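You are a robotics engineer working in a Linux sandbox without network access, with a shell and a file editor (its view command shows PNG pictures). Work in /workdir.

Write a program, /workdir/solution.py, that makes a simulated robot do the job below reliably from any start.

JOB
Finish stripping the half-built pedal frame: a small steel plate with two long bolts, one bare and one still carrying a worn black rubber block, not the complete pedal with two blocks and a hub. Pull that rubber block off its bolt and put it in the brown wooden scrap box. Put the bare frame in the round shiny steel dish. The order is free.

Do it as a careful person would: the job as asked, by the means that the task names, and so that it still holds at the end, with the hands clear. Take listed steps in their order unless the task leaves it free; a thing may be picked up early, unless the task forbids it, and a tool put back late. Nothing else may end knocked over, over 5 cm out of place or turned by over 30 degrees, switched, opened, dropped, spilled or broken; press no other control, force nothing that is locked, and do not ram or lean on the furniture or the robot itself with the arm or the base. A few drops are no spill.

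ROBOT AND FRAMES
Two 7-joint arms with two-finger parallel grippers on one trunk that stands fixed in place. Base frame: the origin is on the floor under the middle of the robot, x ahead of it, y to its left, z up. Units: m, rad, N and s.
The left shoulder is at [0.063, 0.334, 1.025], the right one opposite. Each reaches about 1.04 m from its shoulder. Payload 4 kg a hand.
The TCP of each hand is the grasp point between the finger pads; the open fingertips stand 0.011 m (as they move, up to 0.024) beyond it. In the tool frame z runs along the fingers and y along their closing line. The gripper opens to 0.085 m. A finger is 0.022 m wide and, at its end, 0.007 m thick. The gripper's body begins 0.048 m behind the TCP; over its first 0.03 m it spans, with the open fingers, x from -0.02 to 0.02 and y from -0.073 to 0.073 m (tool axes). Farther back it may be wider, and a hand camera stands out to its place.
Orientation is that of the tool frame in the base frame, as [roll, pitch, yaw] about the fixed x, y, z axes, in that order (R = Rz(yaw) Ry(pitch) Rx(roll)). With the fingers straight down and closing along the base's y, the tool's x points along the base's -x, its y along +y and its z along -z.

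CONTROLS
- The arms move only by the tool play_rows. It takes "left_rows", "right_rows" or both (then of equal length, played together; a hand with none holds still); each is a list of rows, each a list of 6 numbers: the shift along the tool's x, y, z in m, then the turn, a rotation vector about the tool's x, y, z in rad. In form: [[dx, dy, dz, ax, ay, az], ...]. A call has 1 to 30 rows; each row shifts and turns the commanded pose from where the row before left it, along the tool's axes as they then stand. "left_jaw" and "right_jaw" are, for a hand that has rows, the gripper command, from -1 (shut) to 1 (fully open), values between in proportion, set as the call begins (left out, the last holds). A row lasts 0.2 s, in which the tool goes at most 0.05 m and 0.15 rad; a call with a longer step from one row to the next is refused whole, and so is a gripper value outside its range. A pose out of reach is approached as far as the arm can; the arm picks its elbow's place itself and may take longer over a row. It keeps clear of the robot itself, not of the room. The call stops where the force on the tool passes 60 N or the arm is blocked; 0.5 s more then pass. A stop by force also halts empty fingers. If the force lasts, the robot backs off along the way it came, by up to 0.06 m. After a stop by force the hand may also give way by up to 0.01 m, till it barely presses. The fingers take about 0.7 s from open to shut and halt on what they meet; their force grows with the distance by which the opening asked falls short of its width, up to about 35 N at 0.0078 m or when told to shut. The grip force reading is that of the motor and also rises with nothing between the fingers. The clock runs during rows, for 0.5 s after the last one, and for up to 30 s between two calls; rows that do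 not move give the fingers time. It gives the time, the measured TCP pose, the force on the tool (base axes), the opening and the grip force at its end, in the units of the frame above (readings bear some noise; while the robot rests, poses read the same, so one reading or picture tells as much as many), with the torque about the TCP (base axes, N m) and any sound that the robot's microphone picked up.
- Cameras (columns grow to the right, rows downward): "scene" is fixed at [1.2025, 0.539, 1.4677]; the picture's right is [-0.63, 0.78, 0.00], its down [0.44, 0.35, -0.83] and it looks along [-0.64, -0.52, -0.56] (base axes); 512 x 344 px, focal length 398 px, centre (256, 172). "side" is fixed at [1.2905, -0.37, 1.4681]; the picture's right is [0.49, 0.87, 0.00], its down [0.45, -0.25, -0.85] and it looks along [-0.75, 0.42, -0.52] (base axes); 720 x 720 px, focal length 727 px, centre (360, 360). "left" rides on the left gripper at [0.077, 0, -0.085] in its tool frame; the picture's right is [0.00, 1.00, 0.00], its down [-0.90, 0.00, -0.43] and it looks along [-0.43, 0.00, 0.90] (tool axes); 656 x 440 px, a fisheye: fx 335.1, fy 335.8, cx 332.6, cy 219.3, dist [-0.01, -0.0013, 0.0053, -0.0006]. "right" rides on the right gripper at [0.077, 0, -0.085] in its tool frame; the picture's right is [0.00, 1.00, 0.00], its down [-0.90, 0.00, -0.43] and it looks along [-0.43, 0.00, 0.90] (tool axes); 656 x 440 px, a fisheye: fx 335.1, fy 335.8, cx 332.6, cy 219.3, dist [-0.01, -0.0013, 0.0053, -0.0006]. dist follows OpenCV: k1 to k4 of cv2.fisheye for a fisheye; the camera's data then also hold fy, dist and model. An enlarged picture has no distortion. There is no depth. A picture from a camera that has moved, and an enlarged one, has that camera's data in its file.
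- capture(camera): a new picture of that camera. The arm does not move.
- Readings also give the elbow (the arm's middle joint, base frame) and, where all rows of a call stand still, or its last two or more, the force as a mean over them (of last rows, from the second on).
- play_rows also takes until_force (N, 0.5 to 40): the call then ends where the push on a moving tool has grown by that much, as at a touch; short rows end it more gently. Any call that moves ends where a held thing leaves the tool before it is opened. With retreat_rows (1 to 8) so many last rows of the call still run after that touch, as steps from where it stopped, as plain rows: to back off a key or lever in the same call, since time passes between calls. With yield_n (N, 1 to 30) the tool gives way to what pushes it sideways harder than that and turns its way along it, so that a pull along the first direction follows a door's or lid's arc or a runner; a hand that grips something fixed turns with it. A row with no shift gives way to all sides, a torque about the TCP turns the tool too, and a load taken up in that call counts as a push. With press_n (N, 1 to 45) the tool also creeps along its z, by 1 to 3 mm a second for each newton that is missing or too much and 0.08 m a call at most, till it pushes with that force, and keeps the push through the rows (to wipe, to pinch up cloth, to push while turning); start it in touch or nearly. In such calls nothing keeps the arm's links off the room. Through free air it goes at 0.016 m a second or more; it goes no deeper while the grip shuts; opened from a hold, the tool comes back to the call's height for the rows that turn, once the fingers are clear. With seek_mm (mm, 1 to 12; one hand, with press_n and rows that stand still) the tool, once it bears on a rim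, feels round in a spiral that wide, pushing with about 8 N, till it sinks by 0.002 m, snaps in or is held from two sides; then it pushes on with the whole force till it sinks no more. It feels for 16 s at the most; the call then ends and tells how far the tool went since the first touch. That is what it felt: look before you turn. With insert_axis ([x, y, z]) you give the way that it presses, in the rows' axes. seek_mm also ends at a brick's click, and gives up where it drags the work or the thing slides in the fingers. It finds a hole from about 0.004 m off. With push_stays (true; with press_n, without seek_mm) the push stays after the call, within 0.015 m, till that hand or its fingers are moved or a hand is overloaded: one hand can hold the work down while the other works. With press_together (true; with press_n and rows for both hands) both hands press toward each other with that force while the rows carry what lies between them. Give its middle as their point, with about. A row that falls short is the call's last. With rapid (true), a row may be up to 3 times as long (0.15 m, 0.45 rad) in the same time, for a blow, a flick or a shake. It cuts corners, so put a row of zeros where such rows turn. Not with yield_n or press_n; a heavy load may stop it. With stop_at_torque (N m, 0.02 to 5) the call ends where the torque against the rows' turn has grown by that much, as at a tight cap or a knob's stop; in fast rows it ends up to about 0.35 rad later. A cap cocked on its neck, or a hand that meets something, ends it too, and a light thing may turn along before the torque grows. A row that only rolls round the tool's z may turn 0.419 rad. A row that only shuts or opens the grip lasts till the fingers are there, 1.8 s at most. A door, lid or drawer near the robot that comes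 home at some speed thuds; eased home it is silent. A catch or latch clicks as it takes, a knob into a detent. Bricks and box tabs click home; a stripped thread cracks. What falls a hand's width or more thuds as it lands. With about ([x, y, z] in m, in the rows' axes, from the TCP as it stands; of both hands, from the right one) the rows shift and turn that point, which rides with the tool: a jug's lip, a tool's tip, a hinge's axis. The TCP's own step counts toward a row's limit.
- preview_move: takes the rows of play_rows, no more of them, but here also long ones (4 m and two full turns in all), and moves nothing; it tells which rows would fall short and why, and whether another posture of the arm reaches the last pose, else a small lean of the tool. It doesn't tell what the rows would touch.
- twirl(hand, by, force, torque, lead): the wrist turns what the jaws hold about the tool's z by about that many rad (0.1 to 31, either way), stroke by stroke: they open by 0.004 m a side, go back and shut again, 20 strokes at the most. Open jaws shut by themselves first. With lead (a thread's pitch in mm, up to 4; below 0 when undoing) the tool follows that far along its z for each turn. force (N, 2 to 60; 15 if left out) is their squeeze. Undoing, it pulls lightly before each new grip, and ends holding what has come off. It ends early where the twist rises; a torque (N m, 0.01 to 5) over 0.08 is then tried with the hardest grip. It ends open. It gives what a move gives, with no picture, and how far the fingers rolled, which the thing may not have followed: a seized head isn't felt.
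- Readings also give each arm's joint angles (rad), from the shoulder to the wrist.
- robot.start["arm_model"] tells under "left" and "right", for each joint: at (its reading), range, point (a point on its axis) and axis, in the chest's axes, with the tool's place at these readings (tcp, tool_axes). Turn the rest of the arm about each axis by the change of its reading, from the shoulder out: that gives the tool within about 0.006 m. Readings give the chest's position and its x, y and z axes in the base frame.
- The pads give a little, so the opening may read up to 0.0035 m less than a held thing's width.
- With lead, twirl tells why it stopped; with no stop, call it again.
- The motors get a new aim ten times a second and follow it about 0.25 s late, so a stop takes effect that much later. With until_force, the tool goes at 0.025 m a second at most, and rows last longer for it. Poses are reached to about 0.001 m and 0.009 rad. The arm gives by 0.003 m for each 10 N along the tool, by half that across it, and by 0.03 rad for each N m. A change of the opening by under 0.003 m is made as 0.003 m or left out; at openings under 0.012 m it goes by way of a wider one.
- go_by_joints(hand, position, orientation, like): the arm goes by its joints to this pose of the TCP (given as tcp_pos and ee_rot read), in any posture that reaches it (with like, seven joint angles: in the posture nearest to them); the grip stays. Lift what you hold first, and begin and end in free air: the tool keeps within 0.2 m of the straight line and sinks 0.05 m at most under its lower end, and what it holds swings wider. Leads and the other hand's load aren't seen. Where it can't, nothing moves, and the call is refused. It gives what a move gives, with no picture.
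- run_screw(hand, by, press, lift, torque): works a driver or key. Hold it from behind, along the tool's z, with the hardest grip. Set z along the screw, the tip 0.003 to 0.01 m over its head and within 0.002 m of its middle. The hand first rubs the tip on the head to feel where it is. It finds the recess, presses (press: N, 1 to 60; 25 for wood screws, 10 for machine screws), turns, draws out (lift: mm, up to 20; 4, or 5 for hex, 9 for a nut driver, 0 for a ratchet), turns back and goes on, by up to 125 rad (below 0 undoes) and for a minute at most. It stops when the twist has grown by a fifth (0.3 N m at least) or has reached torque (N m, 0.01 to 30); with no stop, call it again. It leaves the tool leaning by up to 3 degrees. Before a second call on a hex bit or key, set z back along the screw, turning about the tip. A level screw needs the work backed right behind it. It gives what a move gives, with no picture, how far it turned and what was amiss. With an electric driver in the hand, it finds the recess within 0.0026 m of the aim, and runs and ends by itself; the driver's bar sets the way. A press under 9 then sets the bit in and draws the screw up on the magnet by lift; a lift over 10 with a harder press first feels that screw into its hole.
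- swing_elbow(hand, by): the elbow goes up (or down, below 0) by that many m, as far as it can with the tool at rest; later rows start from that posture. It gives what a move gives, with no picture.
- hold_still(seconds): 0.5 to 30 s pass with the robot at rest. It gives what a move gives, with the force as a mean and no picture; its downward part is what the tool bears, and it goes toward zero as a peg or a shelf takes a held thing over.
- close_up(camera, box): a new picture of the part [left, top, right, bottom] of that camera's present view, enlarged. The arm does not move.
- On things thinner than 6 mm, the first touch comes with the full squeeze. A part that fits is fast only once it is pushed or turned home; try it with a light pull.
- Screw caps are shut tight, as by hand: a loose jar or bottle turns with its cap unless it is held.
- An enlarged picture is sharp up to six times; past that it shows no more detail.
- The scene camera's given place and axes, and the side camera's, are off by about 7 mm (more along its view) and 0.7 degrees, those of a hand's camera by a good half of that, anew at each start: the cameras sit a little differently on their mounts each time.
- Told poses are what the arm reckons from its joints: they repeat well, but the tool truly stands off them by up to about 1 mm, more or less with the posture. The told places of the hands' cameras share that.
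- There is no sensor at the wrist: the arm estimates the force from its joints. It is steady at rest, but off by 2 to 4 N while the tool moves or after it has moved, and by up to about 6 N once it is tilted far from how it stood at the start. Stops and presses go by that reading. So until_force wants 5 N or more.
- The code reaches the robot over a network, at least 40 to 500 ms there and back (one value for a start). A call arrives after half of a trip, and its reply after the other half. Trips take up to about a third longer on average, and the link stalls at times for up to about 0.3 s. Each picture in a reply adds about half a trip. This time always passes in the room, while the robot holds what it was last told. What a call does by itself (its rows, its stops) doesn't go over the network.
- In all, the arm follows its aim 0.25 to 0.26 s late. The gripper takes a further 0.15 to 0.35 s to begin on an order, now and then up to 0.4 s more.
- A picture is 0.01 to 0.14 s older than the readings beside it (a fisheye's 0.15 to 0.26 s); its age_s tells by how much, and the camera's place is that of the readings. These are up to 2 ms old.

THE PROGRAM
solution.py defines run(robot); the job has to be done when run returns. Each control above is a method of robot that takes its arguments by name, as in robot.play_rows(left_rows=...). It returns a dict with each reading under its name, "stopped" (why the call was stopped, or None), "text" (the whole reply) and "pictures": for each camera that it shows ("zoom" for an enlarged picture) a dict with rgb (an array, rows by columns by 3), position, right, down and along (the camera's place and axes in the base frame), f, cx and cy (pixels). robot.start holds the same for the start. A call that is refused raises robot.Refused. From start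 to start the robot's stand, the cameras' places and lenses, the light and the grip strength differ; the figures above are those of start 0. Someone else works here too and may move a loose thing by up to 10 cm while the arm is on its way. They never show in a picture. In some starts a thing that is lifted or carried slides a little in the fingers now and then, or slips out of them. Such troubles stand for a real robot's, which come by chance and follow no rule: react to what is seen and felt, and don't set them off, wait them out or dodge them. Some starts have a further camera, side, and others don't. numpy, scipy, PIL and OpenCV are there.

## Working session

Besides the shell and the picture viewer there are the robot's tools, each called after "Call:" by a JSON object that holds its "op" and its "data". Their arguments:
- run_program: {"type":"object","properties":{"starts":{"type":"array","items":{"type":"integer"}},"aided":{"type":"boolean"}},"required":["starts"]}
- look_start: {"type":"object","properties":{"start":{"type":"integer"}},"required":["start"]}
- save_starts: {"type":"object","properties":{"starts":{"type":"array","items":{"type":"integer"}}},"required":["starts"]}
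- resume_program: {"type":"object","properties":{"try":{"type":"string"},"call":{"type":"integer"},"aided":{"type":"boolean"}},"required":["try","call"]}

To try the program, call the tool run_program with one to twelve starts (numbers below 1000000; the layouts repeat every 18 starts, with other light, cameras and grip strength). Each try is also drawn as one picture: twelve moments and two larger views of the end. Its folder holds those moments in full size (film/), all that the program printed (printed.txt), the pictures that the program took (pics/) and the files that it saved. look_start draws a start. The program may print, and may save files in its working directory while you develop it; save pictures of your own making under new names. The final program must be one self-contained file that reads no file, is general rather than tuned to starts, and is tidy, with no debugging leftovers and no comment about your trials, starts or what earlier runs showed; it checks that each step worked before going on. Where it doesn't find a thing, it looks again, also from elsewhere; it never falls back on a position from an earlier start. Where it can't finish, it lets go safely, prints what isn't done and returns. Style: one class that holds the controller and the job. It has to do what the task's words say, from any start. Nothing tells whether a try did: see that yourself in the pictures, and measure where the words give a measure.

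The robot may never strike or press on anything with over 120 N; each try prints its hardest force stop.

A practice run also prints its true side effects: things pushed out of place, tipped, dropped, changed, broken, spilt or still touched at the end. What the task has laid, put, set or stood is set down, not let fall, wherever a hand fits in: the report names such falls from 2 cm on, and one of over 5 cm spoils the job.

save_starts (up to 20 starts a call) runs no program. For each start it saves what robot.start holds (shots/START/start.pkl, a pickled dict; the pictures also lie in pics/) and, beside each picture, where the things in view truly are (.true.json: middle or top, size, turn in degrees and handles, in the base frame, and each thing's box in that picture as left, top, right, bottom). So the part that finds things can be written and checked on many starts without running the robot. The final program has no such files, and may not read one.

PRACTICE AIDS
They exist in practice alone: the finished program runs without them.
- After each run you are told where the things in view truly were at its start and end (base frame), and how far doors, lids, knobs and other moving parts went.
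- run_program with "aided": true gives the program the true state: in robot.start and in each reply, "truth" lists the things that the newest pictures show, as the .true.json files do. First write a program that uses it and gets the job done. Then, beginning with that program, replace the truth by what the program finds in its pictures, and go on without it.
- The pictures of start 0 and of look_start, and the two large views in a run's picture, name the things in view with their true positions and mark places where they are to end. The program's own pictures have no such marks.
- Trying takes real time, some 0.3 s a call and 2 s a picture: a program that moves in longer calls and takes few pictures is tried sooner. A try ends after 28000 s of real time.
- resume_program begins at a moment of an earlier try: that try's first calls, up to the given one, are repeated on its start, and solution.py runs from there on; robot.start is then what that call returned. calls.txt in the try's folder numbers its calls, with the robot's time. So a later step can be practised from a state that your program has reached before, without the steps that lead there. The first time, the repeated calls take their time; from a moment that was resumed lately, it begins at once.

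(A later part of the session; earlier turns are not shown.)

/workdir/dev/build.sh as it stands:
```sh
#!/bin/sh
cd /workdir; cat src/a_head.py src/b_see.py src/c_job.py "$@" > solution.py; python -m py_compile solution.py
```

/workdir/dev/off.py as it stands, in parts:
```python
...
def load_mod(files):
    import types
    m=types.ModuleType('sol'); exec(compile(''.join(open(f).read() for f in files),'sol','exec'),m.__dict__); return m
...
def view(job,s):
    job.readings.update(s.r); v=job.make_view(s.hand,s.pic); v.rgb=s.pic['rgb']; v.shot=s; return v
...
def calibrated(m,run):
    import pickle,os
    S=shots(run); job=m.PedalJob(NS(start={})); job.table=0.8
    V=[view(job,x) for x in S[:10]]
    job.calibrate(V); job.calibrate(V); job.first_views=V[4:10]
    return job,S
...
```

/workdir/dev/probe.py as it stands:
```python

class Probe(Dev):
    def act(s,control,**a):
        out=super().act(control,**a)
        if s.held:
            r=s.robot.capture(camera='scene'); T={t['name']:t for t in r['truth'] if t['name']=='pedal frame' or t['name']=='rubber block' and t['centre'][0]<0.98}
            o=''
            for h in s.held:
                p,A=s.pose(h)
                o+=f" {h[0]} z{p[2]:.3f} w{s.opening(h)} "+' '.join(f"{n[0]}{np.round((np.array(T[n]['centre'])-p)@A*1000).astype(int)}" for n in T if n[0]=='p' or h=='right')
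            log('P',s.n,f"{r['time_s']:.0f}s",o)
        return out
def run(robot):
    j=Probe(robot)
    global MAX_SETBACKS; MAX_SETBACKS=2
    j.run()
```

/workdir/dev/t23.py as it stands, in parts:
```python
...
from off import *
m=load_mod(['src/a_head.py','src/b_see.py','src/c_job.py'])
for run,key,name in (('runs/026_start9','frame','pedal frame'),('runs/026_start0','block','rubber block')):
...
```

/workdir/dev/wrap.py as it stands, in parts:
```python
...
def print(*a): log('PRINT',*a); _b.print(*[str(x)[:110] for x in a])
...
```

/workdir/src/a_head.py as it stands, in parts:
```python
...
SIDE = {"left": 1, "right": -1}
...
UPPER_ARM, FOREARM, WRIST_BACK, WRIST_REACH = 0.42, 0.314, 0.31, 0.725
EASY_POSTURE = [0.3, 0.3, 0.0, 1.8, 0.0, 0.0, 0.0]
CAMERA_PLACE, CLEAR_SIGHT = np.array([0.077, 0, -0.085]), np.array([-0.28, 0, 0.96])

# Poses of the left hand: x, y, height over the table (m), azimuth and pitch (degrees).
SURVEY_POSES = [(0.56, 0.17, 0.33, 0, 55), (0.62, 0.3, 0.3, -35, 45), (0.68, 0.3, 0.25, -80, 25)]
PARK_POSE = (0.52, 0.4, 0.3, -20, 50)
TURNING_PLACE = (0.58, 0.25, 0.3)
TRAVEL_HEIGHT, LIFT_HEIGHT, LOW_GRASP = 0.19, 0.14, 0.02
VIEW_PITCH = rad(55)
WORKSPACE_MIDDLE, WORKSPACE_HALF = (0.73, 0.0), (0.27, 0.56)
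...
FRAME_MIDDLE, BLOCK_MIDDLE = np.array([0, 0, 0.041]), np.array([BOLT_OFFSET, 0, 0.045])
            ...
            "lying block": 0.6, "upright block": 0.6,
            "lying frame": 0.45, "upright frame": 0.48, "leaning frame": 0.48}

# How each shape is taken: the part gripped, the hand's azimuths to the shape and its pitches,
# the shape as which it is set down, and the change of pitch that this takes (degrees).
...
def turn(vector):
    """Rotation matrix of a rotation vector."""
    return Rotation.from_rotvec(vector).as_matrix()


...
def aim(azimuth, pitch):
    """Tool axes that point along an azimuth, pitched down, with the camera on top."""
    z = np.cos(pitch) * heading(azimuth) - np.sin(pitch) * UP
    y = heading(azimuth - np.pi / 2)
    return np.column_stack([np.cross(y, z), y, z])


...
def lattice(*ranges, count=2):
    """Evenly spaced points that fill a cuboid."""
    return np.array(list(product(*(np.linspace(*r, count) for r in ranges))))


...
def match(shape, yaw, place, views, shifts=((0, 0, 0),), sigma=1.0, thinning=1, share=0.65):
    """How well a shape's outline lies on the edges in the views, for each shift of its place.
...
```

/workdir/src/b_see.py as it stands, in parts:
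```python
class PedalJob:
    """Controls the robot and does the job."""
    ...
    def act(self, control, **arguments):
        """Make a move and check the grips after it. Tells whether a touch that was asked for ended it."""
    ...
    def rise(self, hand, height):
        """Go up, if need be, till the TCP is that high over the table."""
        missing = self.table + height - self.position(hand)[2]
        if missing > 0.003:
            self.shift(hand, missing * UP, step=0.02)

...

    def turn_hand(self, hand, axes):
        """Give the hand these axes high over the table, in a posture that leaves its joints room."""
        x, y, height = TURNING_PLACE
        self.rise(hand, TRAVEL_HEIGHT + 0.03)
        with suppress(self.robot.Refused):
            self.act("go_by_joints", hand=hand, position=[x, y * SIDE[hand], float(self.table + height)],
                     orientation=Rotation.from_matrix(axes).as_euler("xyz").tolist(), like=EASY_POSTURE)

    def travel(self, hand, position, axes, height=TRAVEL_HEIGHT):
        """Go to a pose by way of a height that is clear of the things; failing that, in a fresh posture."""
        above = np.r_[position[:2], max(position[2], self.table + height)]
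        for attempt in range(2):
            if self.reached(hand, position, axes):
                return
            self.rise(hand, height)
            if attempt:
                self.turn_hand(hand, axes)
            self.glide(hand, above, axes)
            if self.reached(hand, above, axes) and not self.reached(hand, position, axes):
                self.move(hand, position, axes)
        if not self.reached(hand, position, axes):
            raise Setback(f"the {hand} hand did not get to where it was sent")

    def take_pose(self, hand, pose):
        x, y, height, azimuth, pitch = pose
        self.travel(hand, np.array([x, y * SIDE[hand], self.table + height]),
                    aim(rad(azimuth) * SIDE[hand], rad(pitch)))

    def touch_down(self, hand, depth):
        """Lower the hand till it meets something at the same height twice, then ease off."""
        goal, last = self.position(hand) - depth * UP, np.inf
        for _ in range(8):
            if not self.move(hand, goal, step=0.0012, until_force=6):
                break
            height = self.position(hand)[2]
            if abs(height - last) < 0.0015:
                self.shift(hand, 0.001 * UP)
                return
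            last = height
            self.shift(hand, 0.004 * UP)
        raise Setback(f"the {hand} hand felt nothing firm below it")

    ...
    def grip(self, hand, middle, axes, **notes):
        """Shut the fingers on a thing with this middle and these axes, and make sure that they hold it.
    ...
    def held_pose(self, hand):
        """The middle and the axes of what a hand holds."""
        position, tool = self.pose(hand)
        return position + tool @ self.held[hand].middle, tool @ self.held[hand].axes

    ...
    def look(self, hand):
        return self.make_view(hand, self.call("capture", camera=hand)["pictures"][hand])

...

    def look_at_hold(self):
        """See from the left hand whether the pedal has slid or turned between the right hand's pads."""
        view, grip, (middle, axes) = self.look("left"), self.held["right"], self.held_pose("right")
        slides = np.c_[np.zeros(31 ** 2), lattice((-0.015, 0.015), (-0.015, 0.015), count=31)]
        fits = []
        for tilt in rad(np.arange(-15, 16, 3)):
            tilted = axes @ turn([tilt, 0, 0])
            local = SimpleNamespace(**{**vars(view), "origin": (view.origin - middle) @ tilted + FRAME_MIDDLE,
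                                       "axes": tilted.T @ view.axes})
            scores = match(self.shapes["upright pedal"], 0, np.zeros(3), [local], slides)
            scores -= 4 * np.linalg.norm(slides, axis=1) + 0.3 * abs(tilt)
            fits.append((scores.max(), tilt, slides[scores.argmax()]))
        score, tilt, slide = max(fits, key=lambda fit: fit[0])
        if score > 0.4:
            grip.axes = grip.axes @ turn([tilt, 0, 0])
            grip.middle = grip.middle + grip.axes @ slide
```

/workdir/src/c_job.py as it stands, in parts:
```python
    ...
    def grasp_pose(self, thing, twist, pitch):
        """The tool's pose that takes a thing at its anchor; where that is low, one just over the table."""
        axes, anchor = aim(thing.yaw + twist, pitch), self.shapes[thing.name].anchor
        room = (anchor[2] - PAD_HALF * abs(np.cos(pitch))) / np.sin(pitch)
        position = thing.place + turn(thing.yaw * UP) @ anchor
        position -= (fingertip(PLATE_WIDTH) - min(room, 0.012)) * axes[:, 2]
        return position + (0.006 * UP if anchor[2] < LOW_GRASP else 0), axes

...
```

Call:
{"op": "run_program", "data": {"starts": [29,38,47], "aided": true}}

```text
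start 29: the program crashed; ended at 120 s after 49 calls; force stops 0; side effects: pedal block is still touched; picture: runs/028_start29/film.png
truly, at the start (base frame, m): block bolt middle [0.665, 0.073, 0.847], turned -90.0 degrees; rubber block middle [0.665, 0.073, 0.845], turned -90.0 degrees; wooden box top [0.68, -0.3, 0.81], turned -90.0 degrees; pedal frame middle [0.665, 0.05, 0.803], turned -90.0 degrees; parts dish top [0.67, 0.3, 0.814], turned -90.0 degrees; old clamp middle [0.616, -0.226, 0.822], turned -100.0 degrees; old link plate middle [0.621, -0.267, 0.827], turned -70.0 degrees; old race middle [0.625, -0.298, 0.816], turned -86.0 degrees; old clamp middle [0.678, -0.267, 0.842], turned -86.0 degrees; worn rubber block middle [0.663, -0.259, 0.822], turned 26.0 degrees; old clamp middle [0.623, -0.344, 0.817], turned -78.0 degrees; old link plate middle [0.672, -0.305, 0.835], turned -68.0 degrees; old race middle [0.68, -0.222, 0.816], turned -94.0 degrees; wooden box middle [0.68, -0.3, 0.85], turned -90.0 degrees; steel parts dish middle [0.67, 0.3, 0.821], turned -90.0 degrees; old link plate middle [0.619, -0.378, 0.821], turned -101.0 degrees
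truly, at the end (base frame, m): block bolt middle [0.665, 0.071, 0.93], turned -91.0 degrees; rubber block middle [0.665, 0.071, 0.928], turned -91.0 degrees; wooden box top [0.68, -0.3, 0.81], turned -90.0 degrees; pedal frame middle [0.664, 0.048, 0.886], turned -91.0 degrees; parts dish top [0.67, 0.3, 0.814], turned -90.0 degrees; pedal end plate middle [0.83, 0.02, 0.801], turned -70.0 degrees; steel parts dish middle [0.67, 0.3, 0.821], turned -90.0 degrees; centre punch middle [0.83, -0.081, 0.804], turned -108.0 degrees; bearing cup middle [0.901, 0.043, 0.806], turned -90.0 degrees; pedal barrel middle [0.896, 0.01, 0.808], turned 30.0 degrees; old race middle [0.68, -0.222, 0.816], turned -94.0 degrees; old clamp middle [0.616, -0.226, 0.822], turned -100.0 degrees; bearing cup middle [0.954, 0.048, 0.806], turned -90.0 degrees; bearing cone middle [0.94, -0.023, 0.803], turned -90.0 degrees; open spanner middle [0.88, -0.128, 0.804], turned -113.0 degrees; old link plate middle [0.73, -0.225, 0.811], turned -86.0 degrees
Traceback (most recent call last):
  File "solution.py", line 1082, in run
    j.run()
    ~~~~~^^
  File "solution.py", line 1000, in run
    step()
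    ~~~~^^
  File "solution.py", line 965, in next_step
    self.get_bearings()
    ~~~~~~~~~~~~~~~~~^^
  File "solution.py", line 959, in get_bearings
    self.pick("pedal")
    ~~~~~~~~~^^^^^^^^^
  File "solution.py", line 810, in pick
    self.rise(hand, LIFT_HEIGHT)
    ~~~~~~~~~^^^^^^^^^^^^^^^^^^^
  File "solution.py", line 395, in rise
    self.shift(hand, missing * UP, step=0.02)
    ~~~~~~~~~~^^^^^^^^^^^^^^^^^^^^^^^^^^^^^^^
  File "solution.py", line 389, in shift
    self.move(hand, self.position(hand) + by, step=step)
    ~~~~~~~~~^^^^^^^^^^^^^^^^^^^^^^^^^^^^^^^^^^^^^^^^^^^
  File "solution.py", line 377, in move
    return any(self.act("play_rows", **{f"{hand}_rows": rows[first:first + 30]}, **guard)
  File "solution.py", line 377, in <genexpr>
    return any(self.act("play_rows", **{f"{hand}_rows": rows[first:first + 30]}, **guard)
               ~~~~~~~~^^^^^^^^^^^^^^^^^^^^^^^^^^^^^^^^^^^^^^^^^^^^^^^^^^^^^^^^^^^^^^^^^^
  File "solution.py", line 1077, in act
    log('P',s.n,f"{r['time_s']:.0f}s",o)
                   ~^^^^^^^^^^
KeyError: 'time_s'

start 38: the program crashed; ended at 127 s after 49 calls; force stops 0; side effects: pedal block is still touched; picture: runs/028_start38/film.png
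truly, at the start (base frame, m): rubber block middle [0.715, 0.073, 0.845], turned -90.0 degrees; wooden box top [0.73, -0.3, 0.81], turned -90.0 degrees; pedal frame middle [0.715, 0.05, 0.803], turned -90.0 degrees; parts dish top [0.72, 0.3, 0.814], turned -90.0 degrees
truly, at the end (base frame, m): block bolt middle [0.715, 0.073, 0.928], turned -89.0 degrees; rubber block middle [0.715, 0.073, 0.926], turned -89.0 degrees; wooden box top [0.73, -0.3, 0.81], turned -90.0 degrees; pedal frame middle [0.715, 0.05, 0.884], turned -89.0 degrees; parts dish top [0.72, 0.3, 0.814], turned -90.0 degrees; pedal end plate middle [0.88, 0.02, 0.801], turned -70.0 degrees; steel parts dish middle [0.72, 0.3, 0.821], turned -90.0 degrees; centre punch middle [0.88, -0.081, 0.804], turned -108.0 degrees; bearing cup middle [0.951, 0.043, 0.806], turned -90.0 degrees; pedal barrel middle [0.946, 0.01, 0.808], turned 30.0 degrees; old race middle [0.73, -0.222, 0.816], turned -94.0 degrees; old clamp middle [0.666, -0.226, 0.822], turned -100.0 degrees; bearing cup middle [1.004, 0.048, 0.806], turned -90.0 degrees; bearing cone middle [0.99, -0.023, 0.803], turned -90.0 degrees; open spanner middle [0.93, -0.128, 0.804], turned -113.0 degrees; bearing cone middle [0.989, -0.039, 0.806], turned -88.0 degrees
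Traceback (most recent call last):
  File "solution.py", line 1082, in run
    j.run()
    ~~~~~^^
  File "solution.py", line 1000, in run
    step()
    ~~~~^^
  File "solution.py", line 965, in next_step
    self.get_bearings()
    ~~~~~~~~~~~~~~~~~^^
  File "solution.py", line 959, in get_bearings
    self.pick("pedal")
    ~~~~~~~~~^^^^^^^^^
  File "solution.py", line 810, in pick
    self.rise(hand, LIFT_HEIGHT)
    ~~~~~~~~~^^^^^^^^^^^^^^^^^^^
  File "solution.py", line 395, in rise
    self.shift(hand, missing * UP, step=0.02)
    ~~~~~~~~~~^^^^^^^^^^^^^^^^^^^^^^^^^^^^^^^
  File "solution.py", line 389, in shift
    self.move(hand, self.position(hand) + by, step=step)
    ~~~~~~~~~^^^^^^^^^^^^^^^^^^^^^^^^^^^^^^^^^^^^^^^^^^^
  File "solution.py", line 377, in move
    return any(self.act("play_rows", **{f"{hand}_rows": rows[first:first + 30]}, **guard)
  File "solution.py", line 377, in <genexpr>
    return any(self.act("play_rows", **{f"{hand}_rows": rows[first:first + 30]}, **guard)
               ~~~~~~~~^^^^^^^^^^^^^^^^^^^^^^^^^^^^^^^^^^^^^^^^^^^^^^^^^^^^^^^^^^^^^^^^^^
  File "solution.py", line 1077, in act
    log('P',s.n,f"{r['time_s']:.0f}s",o)
                   ~^^^^^^^^^^
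KeyError: 'time_s'

start 47: the program crashed; ended at 112 s after 49 calls; force stops 0; side effects: pedal block is still touched; picture: runs/028_start47/film.png
truly, at the start (base frame, m): rubber block middle [0.665, 0.073, 0.845], turned -90.0 degrees; wooden box top [0.68, -0.3, 0.81], turned -90.0 degrees; pedal frame middle [0.665, 0.05, 0.803], turned -90.0 degrees; parts dish top [0.67, 0.3, 0.814], turned -90.0 degrees; old clamp middle [0.616, -0.226, 0.822], turned -100.0 degrees; old link plate middle [0.621, -0.267, 0.827], turned -70.0 degrees; old clamp middle [0.678, -0.267, 0.842], turned -86.0 degrees; old race middle [0.625, -0.298, 0.816], turned -86.0 degrees; worn rubber block middle [0.663, -0.259, 0.822], turned 26.0 degrees; old race middle [0.68, -0.222, 0.816], turned -94.0 degrees; old link plate middle [0.672, -0.305, 0.835], turned -68.0 degrees; wooden box middle [0.68, -0.3, 0.85], turned -90.0 degrees; old clamp middle [0.623, -0.344, 0.817], turned -78.0 degrees; steel parts dish middle [0.67, 0.3, 0.821], turned -90.0 degrees; old link plate middle [0.619, -0.378, 0.821], turned -101.0 degrees; old race middle [0.672, -0.342, 0.816], turned -102.0 degrees
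truly, at the end (base frame, m): block bolt middle [0.665, 0.072, 0.928], turned -90.0 degrees; rubber block middle [0.665, 0.072, 0.927], turned -90.0 degrees; wooden box top [0.68, -0.3, 0.81], turned -90.0 degrees; pedal frame middle [0.665, 0.049, 0.884], turned -90.0 degrees; parts dish top [0.67, 0.3, 0.814], turned -90.0 degrees; pedal end plate middle [0.83, 0.02, 0.801], turned -70.0 degrees; steel parts dish middle [0.67, 0.3, 0.821], turned -90.0 degrees; centre punch middle [0.83, -0.081, 0.804], turned -108.0 degrees; bearing cup middle [0.901, 0.043, 0.806], turned -90.0 degrees; pedal barrel middle [0.896, 0.01, 0.808], turned 30.0 degrees; old race middle [0.68, -0.222, 0.816], turned -94.0 degrees; keyed washer middle [0.926, -0.03, 0.801], turned -90.0 degrees; keyed washer middle [0.934, -0.01, 0.801], turned -90.0 degrees; old clamp middle [0.616, -0.226, 0.822], turned -100.0 degrees; bearing cup middle [0.954, 0.048, 0.806], turned -90.0 degrees; bearing cone middle [0.94, -0.023, 0.803], turned -90.0 degrees
Traceback (most recent call last):
  File "solution.py", line 1082, in run
    j.run()
    ~~~~~^^
  File "solution.py", line 1000, in run
    step()
    ~~~~^^
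  File "solution.py", line 965, in next_step
    self.get_bearings()
    ~~~~~~~~~~~~~~~~~^^
  File "solution.py", line 959, in get_bearings
    self.pick("pedal")
    ~~~~~~~~~^^^^^^^^^
  File "solution.py", line 810, in pick
    self.rise(hand, LIFT_HEIGHT)
    ~~~~~~~~~^^^^^^^^^^^^^^^^^^^
  File "solution.py", line 395, in rise
    self.shift(hand, missing * UP, step=0.02)
    ~~~~~~~~~~^^^^^^^^^^^^^^^^^^^^^^^^^^^^^^^
  File "solution.py", line 389, in shift
    self.move(hand, self.position(hand) + by, step=step)
    ~~~~~~~~~^^^^^^^^^^^^^^^^^^^^^^^^^^^^^^^^^^^^^^^^^^^
  File "solution.py", line 377, in move
    return any(self.act("play_rows", **{f"{hand}_rows": rows[first:first + 30]}, **guard)
  File "solution.py", line 377, in <genexpr>
    return any(self.act("play_rows", **{f"{hand}_rows": rows[first:first + 30]}, **guard)
               ~~~~~~~~^^^^^^^^^^^^^^^^^^^^^^^^^^^^^^^^^^^^^^^^^^^^^^^^^^^^^^^^^^^^^^^^^^
  File "solution.py", line 1077, in act
    log('P',s.n,f"{r['time_s']:.0f}s",o)
                   ~^^^^^^^^^^
KeyError: 'time_s'
```

```bash
cd /workdir; sed -i "s/{r\['time_s'\]:.0f}/{s.readings['time_s']:.0f}/" dev/probe.py; dev/build.sh dev/wrap.py dev/probe.py
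```

```text
(no output)
```

Call:
{"op": "run_program", "data": {"starts": [29,38,47], "aided": true}}

```text
start 29: the program ran to its end; ended at 239 s after 167 calls; force stops 0; side effects: none; picture: runs/029_start29/film.png
truly, at the start (base frame, m): block bolt middle [0.665, 0.073, 0.847], turned -90.0 degrees; rubber block middle [0.665, 0.073, 0.845], turned -90.0 degrees; wooden box top [0.68, -0.3, 0.81], turned -90.0 degrees; pedal frame middle [0.665, 0.05, 0.803], turned -90.0 degrees; parts dish top [0.67, 0.3, 0.814], turned -90.0 degrees; old clamp middle [0.616, -0.226, 0.822], turned -100.0 degrees; old link plate middle [0.621, -0.267, 0.827], turned -70.0 degrees; old race middle [0.625, -0.298, 0.816], turned -86.0 degrees; old clamp middle [0.678, -0.267, 0.842], turned -86.0 degrees; worn rubber block middle [0.663, -0.259, 0.822], turned 26.0 degrees; old clamp middle [0.623, -0.344, 0.817], turned -78.0 degrees; old link plate middle [0.672, -0.305, 0.835], turned -68.0 degrees; old race middle [0.68, -0.222, 0.816], turned -94.0 degrees; wooden box middle [0.68, -0.3, 0.85], turned -90.0 degrees; steel parts dish middle [0.67, 0.3, 0.821], turned -90.0 degrees; old link plate middle [0.619, -0.378, 0.821], turned -101.0 degrees
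truly, at the end (base frame, m): block bolt middle [0.646, 0.295, 0.821], turned 0.0 degrees; rubber block middle [0.668, -0.368, 0.838], turned 2.0 degrees; wooden box top [0.68, -0.3, 0.81], turned -90.0 degrees; pedal frame middle [0.67, 0.338, 0.826], turned 0.0 degrees; parts dish top [0.67, 0.3, 0.814], turned -90.0 degrees; old link plate middle [0.619, -0.378, 0.821], turned -101.0 degrees; old clamp middle [0.623, -0.344, 0.817], turned -78.0 degrees; old race middle [0.625, -0.298, 0.816], turned -86.0 degrees; old link plate middle [0.621, -0.267, 0.827], turned -70.0 degrees; old link plate middle [0.671, -0.305, 0.834], turned -67.0 degrees; old clamp middle [0.669, -0.388, 0.817], turned -93.0 degrees; wooden box middle [0.68, -0.3, 0.85], turned -90.0 degrees; old race middle [0.672, -0.342, 0.816], turned -102.0 degrees; old clamp middle [0.678, -0.267, 0.842], turned -86.0 degrees; steel parts dish middle [0.67, 0.3, 0.821], turned -90.0 degrees; old clamp middle [0.616, -0.226, 0.822], turned -100.0 degrees
Done: the block is in the scrap box and the frame is in the dish.

start 38: the program ran to its end; ended at 329 s after 184 calls; force stops 0; side effects: pedal block on the floor; picture: runs/029_start38/film.png
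truly, at the start (base frame, m): rubber block middle [0.715, 0.073, 0.845], turned -90.0 degrees; wooden box top [0.73, -0.3, 0.81], turned -90.0 degrees; pedal frame middle [0.715, 0.05, 0.803], turned -90.0 degrees; parts dish top [0.72, 0.3, 0.814], turned -90.0 degrees
truly, at the end (base frame, m): block bolt middle [0.697, 0.298, 0.821], turned -1.0 degrees; rubber block middle [-0.203, -0.443, 0.012], turned 159.0 degrees; wooden box top [0.73, -0.3, 0.81], turned -90.0 degrees; pedal frame middle [0.72, 0.342, 0.826], turned -1.0 degrees; parts dish top [0.72, 0.3, 0.814], turned -90.0 degrees; old link plate middle [0.669, -0.378, 0.821], turned -101.0 degrees; old clamp middle [0.673, -0.344, 0.817], turned -78.0 degrees; old link plate middle [0.671, -0.267, 0.827], turned -70.0 degrees; old race middle [0.675, -0.298, 0.816], turned -86.0 degrees; old clamp middle [0.719, -0.387, 0.817], turned -94.0 degrees; old link plate middle [0.722, -0.305, 0.835], turned -68.0 degrees; wooden box middle [0.73, -0.3, 0.85], turned -90.0 degrees; old race middle [0.722, -0.342, 0.816], turned -102.0 degrees; old clamp middle [0.728, -0.267, 0.842], turned -86.0 degrees; old clamp middle [0.666, -0.226, 0.822], turned -100.0 degrees; steel parts dish middle [0.72, 0.3, 0.821], turned -90.0 degrees
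Setback: the right hand lost the block
Setback: the block was not found
Not done: the rubber block is not in the scrap box.

start 47: the program ran to its end; ended at 235 s after 169 calls; force stops 0; side effects: none; picture: runs/029_start47/film.png
truly, at the start (base frame, m): rubber block middle [0.665, 0.073, 0.845], turned -90.0 degrees; wooden box top [0.68, -0.3, 0.81], turned -90.0 degrees; pedal frame middle [0.665, 0.05, 0.803], turned -90.0 degrees; parts dish top [0.67, 0.3, 0.814], turned -90.0 degrees; old clamp middle [0.616, -0.226, 0.822], turned -100.0 degrees; old link plate middle [0.621, -0.267, 0.827], turned -70.0 degrees; old clamp middle [0.678, -0.267, 0.842], turned -86.0 degrees; old race middle [0.625, -0.298, 0.816], turned -86.0 degrees; worn rubber block middle [0.663, -0.259, 0.822], turned 26.0 degrees; old race middle [0.68, -0.222, 0.816], turned -94.0 degrees; old link plate middle [0.672, -0.305, 0.835], turned -68.0 degrees; wooden box middle [0.68, -0.3, 0.85], turned -90.0 degrees; old clamp middle [0.623, -0.344, 0.817], turned -78.0 degrees; steel parts dish middle [0.67, 0.3, 0.821], turned -90.0 degrees; old link plate middle [0.619, -0.378, 0.821], turned -101.0 degrees; old race middle [0.672, -0.342, 0.816], turned -102.0 degrees
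truly, at the end (base frame, m): block bolt middle [0.648, 0.292, 0.821], turned 0.0 degrees; rubber block middle [0.669, -0.371, 0.838], turned 2.0 degrees; wooden box top [0.68, -0.3, 0.81], turned -90.0 degrees; pedal frame middle [0.671, 0.335, 0.826], turned 0.0 degrees; parts dish top [0.67, 0.3, 0.814], turned -90.0 degrees; old link plate middle [0.619, -0.378, 0.821], turned -101.0 degrees; old clamp middle [0.623, -0.344, 0.817], turned -78.0 degrees; old race middle [0.625, -0.298, 0.816], turned -86.0 degrees; old link plate middle [0.621, -0.267, 0.827], turned -70.0 degrees; old clamp middle [0.669, -0.388, 0.817], turned -94.0 degrees; old link plate middle [0.671, -0.305, 0.834], turned -67.0 degrees; wooden box middle [0.68, -0.3, 0.85], turned -90.0 degrees; old race middle [0.672, -0.342, 0.816], turned -102.0 degrees; old clamp middle [0.678, -0.267, 0.842], turned -86.0 degrees; steel parts dish middle [0.67, 0.3, 0.821], turned -90.0 degrees; old clamp middle [0.616, -0.226, 0.822], turned -100.0 degrees
Done: the block is in the scrap box and the frame is in the dish.
```

```bash
cd /workdir; grep "^P " runs/029_start29/log.txt | head -22; for s in 38 47; do echo $s; grep "^P " runs/029_start$s/log.txt | awk 'NR%6==1'; done
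```

```text
P 48 117s  r z0.940 w0.022 r[-11  -1  14] p[-51  22  27]
P 49 119s  r z0.991 w0.022 r[-12   0  15] p[-51  23  28]
P 50 121s  r z0.990 w0.022 r[-12  -1  14] p[-51  22  28]
P 51 123s  r z0.991 w0.022 r[-10  -1  14] p[-50  22  29]
P 52 124s  r z0.990 w0.022 r[-10  -1  15] p[-50  22  28]
P 53 126s  r z0.992 w0.022 r[-10   0  15] p[-50  23  29]
P 54 128s  r z0.992 w0.022 r[-10   0  15] p[-50  23  29]
P 56 131s  r z0.991 w0.022 r[-11   0  15] p[-50  23  29]
P 57 133s  r z0.991 w0.022 r[-11   0  15] p[-50  23  29]
P 58 135s  r z0.991 w0.022 r[-11   0  15] p[-50  23  29]
P 60 136s  r z0.991 w0.022 r[-10   0  15] p[-51  23  28]
P 61 139s  r z0.991 w0.022 r[-11   0  15] p[-50  23  29]
P 63 141s  r z0.992 w0.022 r[-11   0  15] p[-50  23  28] l z1.019 w0.002 p[-5  0 13]
P 64 142s  r z0.992 w0.022 r[-11   0  15] p[-63  22  33] l z1.019 w0.002 p[-5 -1 13]
P 65 143s  r z0.991 w0.022 r[-10   1  15] p[-67  23  34] l z1.019 w0.002 p[-5  0 13]
P 66 146s  r z0.992 w0.022 r[-10   0  15] p[-160   22   68] l z1.019 w0.002 p[-5  0 13]
P 67 148s  r z0.992 w0.022 r[-10   0  15] p[-136   22  133] l z1.019 w0.002 p[-5  0 13]
P 68 150s  r z0.983 w0.022 r[-10  -1  14] p[  5 124 240] l z1.020 w0.002 p[-5  0 13]
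P 69 152s  r z0.974 w0.022 r[-11   0  15] p[217 159 274] l z1.020 w0.002 p[-6 -1 13]
P 70 154s  r z0.965 w0.022 r[-11  -1  15] p[438  79 244] l z1.020 w0.002 p[-6 -1 13]
P 72 156s  r z0.967 w0.022 r[-10   0  15] p[497  76  59] l z1.019 w0.002 p[-5  0 13]
P 73 158s  r z0.965 w0.022 r[-9 -1 16] p[ 482   75 -135] l z1.020 w0.002 p[-5  0 13]
38
P 48 126s  r z0.939 w0.022 r[-9  0 13] p[-49  23  27]
P 54 139s  r z0.990 w0.022 r[-8 -1 13] p[-47  22  28]
P 63 157s  r z0.990 w0.022 r[-8 -1 14] p[-48  22  28] l z1.017 w0.002 p[-5  0 12]
P 71 175s  l z1.017 w0.002 p[-5  0 13]
P 77 189s  l z0.940 w0.002 p[-5  0 13]
P 85 207s  l z0.844 w0.002 p[-5  0 14]
47
P 48 116s  r z0.942 w0.0221 r[-11   0  14] p[-51  23  29]
P 54 126s  r z0.993 w0.0221 r[-12   1  14] p[-51  23  28]
P 63 138s  r z0.993 w0.0221 r[-12   0  14] p[-52  23  28] l z1.019 w0.0019 p[-3  0 14]
P 69 148s  r z0.985 w0.0221 r[-12   0  13] p[ 10 123 239] l z1.020 w0.0019 p[-4  0 14]
P 76 161s  r z0.896 w0.0221 r[-11   0  14] p[ 470   73 -206] l z1.020 w0.0019 p[-3  0 14]
P 85 180s  l z1.020 w0.0019 p[-3  0 14]
P 92 190s  l z0.943 w0.0019 p[-4  0 14]
P 100 204s  l z0.844 w0.0019 p[-3  0 14]
```

```bash
cd /workdir; grep -B7 -A3 "lost the block" runs/029_start38/log.txt | cut -c1-170; grep " r \[" runs/029_start38/moves.txt | awk '$1>=64 && $1<=72' | sed 's/ q\[.*\] F/ F/' | cut -c1-120; grep " r \[" runs/027_start31/moves.txt | awk '$1>=143 && $1<=148' | sed 's/ q\[.*\] F/ F/' | cut -c1-120;  awk '$1==146' runs/027_start31/moves.txt | cut -c1-50
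```

```text
P 65 161s  r z0.990 w0.022 r[-8 -1 14] p[-65  22  35] l z1.017 w0.002 p[-5 -1 13]
65 161s spread -> None gap=0.0182 L=[-0.9, 0.2, -0.6] 0.002 R=[-1.9, -2.2, -1.6] 0.022
P 66 164s  r z0.990 w0.022 r[-9 -1 13] p[-156   22   67] l z1.016 w0.002 p[-4 -1 13]
66 164s spread -> None gap=0.1145 L=[-1.2, -0.2, -1.0] 0.002 R=[-1.9, -2.7, -1.1] 0.022
P 67 167s  r z0.989 w0.022 r[-9  0 13] p[-132   22  134] l z1.017 w0.002 p[-5 -1 13]
67 167s pull_apart -> None 
68 STOP stopped in row 5 (right hand): the held thing left the tool; the commanded pose is now the measured one
PRINT Setback: the right hand lost the block
P 70 173s  l z1.017 w0.002 p[-5 -1 13]
P 71 175s  l z1.017 w0.002 p[-5  0 13]
P 72 177s  l z1.016 w0.002 p[-4  0 13]
64 159 play_ r [0.684  0.0468 0.9893] F[8.9, 0.0, -1.4] w0.022
65 161 play_ r [0.6758 0.0486 0.9896] F[-1.9, -2.2, -1.6] w0.022
66 164 play_ r [0.6272 0.0425 0.9895] F[-1.9, -2.7, -1.1] w0.022
68 170 play_ r [ 0.6586 -0.092   0.9812] F[-2.0, -0.8, 0.7] w0.0
70 173 play_ r [ 0.6354 -0.1545  1.0042] F[0.0, -0.8, 0.4] w0.0
71 175 play_ r [ 0.6065 -0.2152  1.0281] F[-0.5, -1.5, -0.4] w0.0
72 177 play_ r [ 0.5775 -0.278   1.0518] F[-1.6, -0.7, 1.1] w0.0
143 282 play_ r [0.6326 0.047  0.9895] F[5.0, 2.0, 2.0] w0.022
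144 284 play_ r [0.5835 0.0432 0.9901] F[0.2, 1.9, 1.1] w0.022
146 288 play_ r [ 0.611  -0.092   0.9821] F[1.2, 2.1, 1.1] w0.0155
147 288 play_ r [ 0.611  -0.0916  0.9819] F[0.9, 1.8, 1.0] w0.0
146 288 play_ r [ 0.611  -0.092   0.9821] q[0.31, 
```

```bash
cd /workdir; python - <<'E'
import pickle,numpy as np
d=pickle.load(open('shots/5/start.pkl','rb'))
print([k for k in d if k not in('pictures','text')])
m=d['arm_model']['right']; print(type(m), m.keys() if isinstance(m,dict) else len(m)); print(str(m)[:1100])
print(d['chest position'],d['chest axes'])
E
```

```text
['stopped', 'time_s', 'left_tcp_pos', 'left_ee_rot', 'left_contact_force', 'left_wrist_torque', 'left_gripper_width', 'left_grip_force', 'left_joint angles', 'left_elbow', 'right_tcp_pos', 'right_ee_rot', 'right_contact_force', 'right_wrist_torque', 'right_gripper_width', 'right_grip_force', 'right_joint angles', 'right_elbow', 'chest position', 'chest axes', 'arm_model']
<class 'dict'> dict_keys(['at', 'range', 'point', 'axis', 'slides', 'tcp', 'tool_axes'])
{'at': [0.57142, 0.12846, -0.04887, 1.27653, 0.00646, 1.73625, 2.52183], 'range': [[-3.05433, 3.05433], [-2.19911, 2.19911], [-3.05433, 3.05433], [0.03491, 2.53073], [-3.05433, 3.05433], [-2.04204, 2.04204], [-3.05433, 3.05433]], 'point': [[0.06, -0.33, -0.1284], [0.0629, -0.3345, 0.0], [0.089, -0.3253, 0.2086], [0.108, -0.3056, 0.4173], [0.2717, -0.1811, 0.4518], [0.3567, -0.1204, 0.4693], [0.3567, -0.1202, 0.3019]], 'axis': [[0.0, 0.0, 1.0], [-0.5409, 0.8411, 0.0], [-0.1077, -0.0693, -0.9918], [-0.581, 0.8139, 0.0063], [-0.8033, -0.5722, -0.1653], [-0.5801, 0.8145, -0.0002], [-0.0006, -0.0002, 1.0]], 'slides': [False, False, False, False, False, False, False], 'tcp': [0.3568, -0.1202, 0.1598], 'tool_axes': [[-1.0, 0.0009, -0.0006], [0.0009, 1.0, 0.0002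], [0.0006, 0.0002, -1.0]]}
[-0.0, 0.0002, 1.0246] [[1.0, -0.0002, 0.0], [0.0002, 1.0, 0.0], [0.0, 0.0, 1.0]]
```

```bash
cd /workdir; python - <<'E'
p='src/b_see.py'; s=open(p).read()
old=s[s.index("    def turn_hand("):s.index("    def travel(")]
new='''    def posture(self, hand, position, axes):
        """Joint angles that give a pose with the elbow up and leave every joint some room, or None."""
        start = self.robot.start
        arm = {name: np.array(values) for name, values in start["arm_model"][hand].items()}
        chest = np.array(start["chest axes"])
        position, axes = chest @ (position - start["chest position"]), chest @ axes

        def misses(angles):
            tcp, tool = arm["tcp"], arm["tool_axes"].T
            for point, swing in zip(arm["point"][::-1], turn(arm["axis"] * (angles - arm["at"])[:, None])[::-1]):
                tcp, tool = point + swing @ (tcp - point), swing @ tool
            return np.r_[tcp - position, 0.2 * (tool - axes).ravel(), POSTURE_WEIGHTS * (angles - EASY_POSTURE)]

        fits = [least_squares(misses, np.r_[EASY_POSTURE[:4], wrist], bounds=(arm["range"] + [0.15, -0.15]).T,
                              max_nfev=40) for wrist in product((-1.5, 1.5), (-1, 1), (-1.5, 1.5))]
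        best = min(fits, key=lambda fit: fit.cost)
        return best.x.tolist() if np.linalg.norm(best.fun[:12]) < 0.002 else None

    def turn_hand(self, hand, axes, goal=None):
        """Give the hand these axes high over the table, in a posture from which it can go on to a goal."""
        x, y, height = TURNING_PLACE
        position = [x, y * SIDE[hand], float(self.table + height)]
        like = goal is not None and self.posture(hand, goal, axes) or EASY_POSTURE
        self.rise(hand, TRAVEL_HEIGHT + 0.03)
        with suppress(self.robot.Refused):
            self.act("go_by_joints", hand=hand, position=position, like=like,
                     orientation=Rotation.from_matrix(axes).as_euler("xyz").tolist())

'''
s=s.replace(old,new).replace("                self.turn_hand(hand, axes)\n            self.glide","                self.turn_hand(hand, axes, position)\n            self.glide")
open(p,'w').write(s)
p='src/a_head.py'; s=open(p).read()
s=s.replace("EASY_POSTURE = [0.3, 0.3, 0.0, 1.8, 0.0, 0.0, 0.0]\n","EASY_POSTURE = [0.3, 0.3, 0.0, 1.8, 0.0, 0.0, 0.0]\nPOSTURE_WEIGHTS = np.array([1, 1, 4, 0, 1, 1, 1]) * 0.001\n")
open(p,'w').write(s)
E
cat > dev/t24.py <<'E'
import sys,pickle; sys.path.insert(0,'dev')
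from off import *
m=load_mod(['src/a_head.py','src/b_see.py','src/c_job.py'])
job=m.PedalJob(NS(start=pickle.load(open('shots/5/start.pkl','rb')))); job.table=0.8
rad=np.radians
def P(*a):
    q=job.posture(*a); return None if q is None else np.round(q,1).tolist()
t0=time.time(); print(P('right',np.array([0.6552,0.0712,0.8594]),m.aim(0,rad(20))),time.time()-t0)
for yaw in (-166,176,-135,135,-90):
    t=NS(name='pedal on its right',place=np.array([0.6136,0.0253,0.8]),yaw=rad(yaw))
    for hand in ('right','left'):
        p,A=job.grasp_pose(t,0,rad(120))
        print(yaw,hand,job.fits(hand,p,A),P(hand,p,A),P(hand,np.array([0.58,0.25*m.SIDE[hand],1.1]),A))
E
python dev/t24.py
```

```text
[0.9, 1.0, 0.0, 1.6, -1.1, -1.0, 0.5] 0.07435250282287598
-166 right True [0.7, 0.8, -0.1, 1.6, 0.8, 0.4, 2.0] [0.3, 0.2, 0.2, 1.7, -0.2, 0.8, -2.9]
-166 left True [0.7, 0.8, -0.0, 1.7, 0.9, 0.6, 1.5] [0.3, 0.2, -0.0, 1.6, 0.3, 0.9, 2.4]
176 right True [0.8, 0.8, -0.0, 1.5, 0.8, 0.6, 1.7] [0.2, 0.2, -0.0, 1.6, 0.2, 0.9, 2.7]
176 left True [0.6, 0.7, -0.0, 1.8, 1.0, 0.3, 1.7] [-0.1, 0.2, -0.3, 1.6, 0.2, 0.8, 2.9]
-135 right True [0.6, 0.7, 0.1, 1.7, -0.8, 0.3, -2.2] [-0.0, 0.2, 0.0, 1.5, -0.5, 1.1, -2.1]
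-135 left True [0.8, 0.9, -0.0, 1.3, 0.6, 1.0, 1.2] [0.4, 0.3, -0.0, 1.4, 0.5, 1.3, 1.8]
135 right True [0.8, 1.1, 0.0, 0.9, 0.5, 1.3, 1.3] [0.4, 0.3, -0.0, 1.4, 0.5, 1.3, 1.8]
135 left True [0.4, 0.7, 0.0, 1.7, -0.9, 0.3, -1.9] [-0.0, 0.2, 0.0, 1.5, -0.5, 1.1, -2.1]
-90 right True [0.3, 0.9, -0.0, 1.4, -0.7, 0.8, -1.4] [-0.1, 0.5, 0.0, 1.1, -0.5, 1.6, -1.4]
-90 left False [0.7, 1.3, 0.0, 0.4, 0.4, 1.8, 0.9] [0.4, 0.7, 0.0, 0.9, 0.5, 1.8, 1.2]
```

```bash
cd /workdir; python - <<'E'
p='src/b_see.py'; s=open(p).read()
old=s[s.index("    def turn_hand("):s.index("    def travel(")]
new='''    def turn_hand(self, hand, goal, axes):
        """Go by the joints to high over a goal, in a posture from which the hand can go on to it."""
        self.rise(hand, TURNING_HEIGHT)
        with suppress(self.robot.Refused):
            self.act("go_by_joints", hand=hand, like=self.posture(hand, goal, axes) or EASY_POSTURE,
                     position=np.maximum(goal, [-np.inf, -np.inf, self.table + TURNING_HEIGHT]).tolist(),
                     orientation=Rotation.from_matrix(axes).as_euler("xyz").tolist())

'''
s=s.replace(old,new).replace("self.turn_hand(hand, axes, position)","self.turn_hand(hand, position, axes)")
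old=s[s.index("    def take_pose("):s.index("    def touch_down(")]
new='''    def listed_pose(self, hand, pose):
        """The position and the axes that one of the listed poses means for a hand."""
        x, y, height, azimuth, pitch = pose
        return np.array([x, y * SIDE[hand], self.table + height]), aim(rad(azimuth) * SIDE[hand], rad(pitch))

    def take_pose(self, hand, pose):
        self.travel(hand, *self.listed_pose(hand, pose))

'''
s=s.replace(old,new)
old=s[s.index("    def look_at_hold("):]
new='''    def look_at_hold(self):
        """See from the left hand how the pedal has slid and turned between the right hand's pads."""
        view, grip, (middle, axes) = self.look("left"), self.held["right"], self.held_pose("right")
        steps = np.c_[np.zeros(41 ** 2), lattice((-0.5, 0.5), (-1, 1), count=41)]
        tilt, slide = 0.0, np.zeros(3)
        for reach, swing, sigma in ((0.06, rad(32), 2.0), (0.005, rad(4), 1.0)):
            fits = []
            for angle in tilt + np.linspace(-swing, swing, 17):
                tilted, slides = axes @ turn([angle, 0, 0]), slide + reach * steps
                local = SimpleNamespace(**{**vars(view), "origin": (view.origin - middle) @ tilted + FRAME_MIDDLE,
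                                           "axes": tilted.T @ view.axes})
                scores = match(self.shapes["upright pedal"], 0, np.zeros(3), [local], slides, sigma)
                scores -= np.linalg.norm(slides * [0, 3, 1], axis=1) + 0.15 * abs(angle)
                fits.append((scores.max(), angle, slides[scores.argmax()]))
            score, tilt, slide = max(fits, key=lambda fit: fit[0])
        if score > HOLD_FIT:
            grip.axes = grip.axes @ turn([tilt, 0, 0])
            grip.middle = grip.middle + grip.axes @ slide
        self.dbg = score, tilt, slide
'''
s=s.replace(old,new)
open(p,'w').write(s)
p='src/a_head.py'; s=open(p).read()
s=s.replace('''PARK_POSE = (0.52, 0.4, 0.3, -20, 50)
TURNING_PLACE = (0.58, 0.25, 0.3)
TRAVEL_HEIGHT, LIFT_HEIGHT, LOW_GRASP = 0.19, 0.14, 0.02
''','''FIRST_POSE, PARK_POSE = (0.58, 0.25, 0.3, 0, 55), (0.52, 0.4, 0.3, -20, 50)
TURNING_HEIGHT, TRAVEL_HEIGHT, LIFT_HEIGHT, LOW_GRASP = 0.26, 0.19, 0.14, 0.02
''').replace('''"leaning frame": 0.48}
''','''"leaning frame": 0.48}
HOLD_FIT = 0.35
''')
open(p,'w').write(s)
E
cat > dev/t25.py <<'E'
import sys,pickle; sys.path.insert(0,'dev')
from off import *
m=load_mod(['src/a_head.py','src/b_see.py','src/c_job.py'])
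for run in sys.argv[1:]:
    job,S=calibrated(m,run)
    i=[i for i,x in enumerate(S) if x.hand=='left' and abs(x.r['left_gripper_width']-0.03)<0.002 and abs(x.r['right_gripper_width']-0.022)<0.002 and x.r['left_tcp_pos'][1]<0.17][0]
    job.readings.update(S[i].r); A=m.aim(0,np.radians(20))
    job.held={'right':NS(key='pedal',middle=np.array([-0.0135,0.023,0.0150]),axes=A.T@m.turn(np.pi/2*m.UP))}
    v=view(job,S[i]); job.look=lambda h:v; t0=time.time(); job.look_at_hold(); mid,ax=job.held_pose('right')
    print(run[5:],f"{job.dbg[0]:.2f} {np.degrees(job.dbg[1]):.0f}",np.round(job.dbg[2][1:]*1000),'err',np.round(1000*(mid-0.038*ax[:,2]-S[i].truth['pedal frame']['centre'])),f"{time.time()-t0:.1f}s",flush=True)
E
python dev/t25.py runs/027_start{29,4,30,32,33,34,35,40,49} runs/025_start{17,19,23,24,27}
```

```text
027_start29 0.51 -16 [  6. -43.] err [ 1. -0. -1.] 0.5s
027_start4 0.69 0 [-0.  2.] err [-1.  0. -1.] 0.5s
027_start30 0.56 0 [ 1. -1.] err [ 1. -0. -1.] 0.5s
027_start32 0.59 1 [-1.  0.] err [ 1.  0. -1.] 0.5s
027_start33 0.62 -0 [-2.  1.] err [-0.  2.  1.] 0.5s
027_start34 0.52 0 [ 6. -3.] err [ 1. -5. -3.] 0.5s
027_start35 0.50 -0 [ 1. -1.] err [ 0. -1. -1.] 0.4s
027_start40 0.53 0 [4. 4.] err [ 0. -4. -0.] 0.5s
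027_start49 0.51 0 [-0. -0.] err [ 0.  1. -0.] 0.5s
025_start17 0.50 1 [-5.  3.] err [-1. -0. -0.] 0.5s
025_start19 0.56 0 [-4.  0.] err [0. 3. 1.] 0.5s
025_start23 0.54 -0 [-4.  2.] err [ 0.  3. -1.] 0.5s
025_start24 0.55 0 [-2.  2.] err [ 1.  2. -1.] 0.5s
025_start27 0.53 -1 [ 4. -0.] err [ 0. -2. -0.] 0.6s
```

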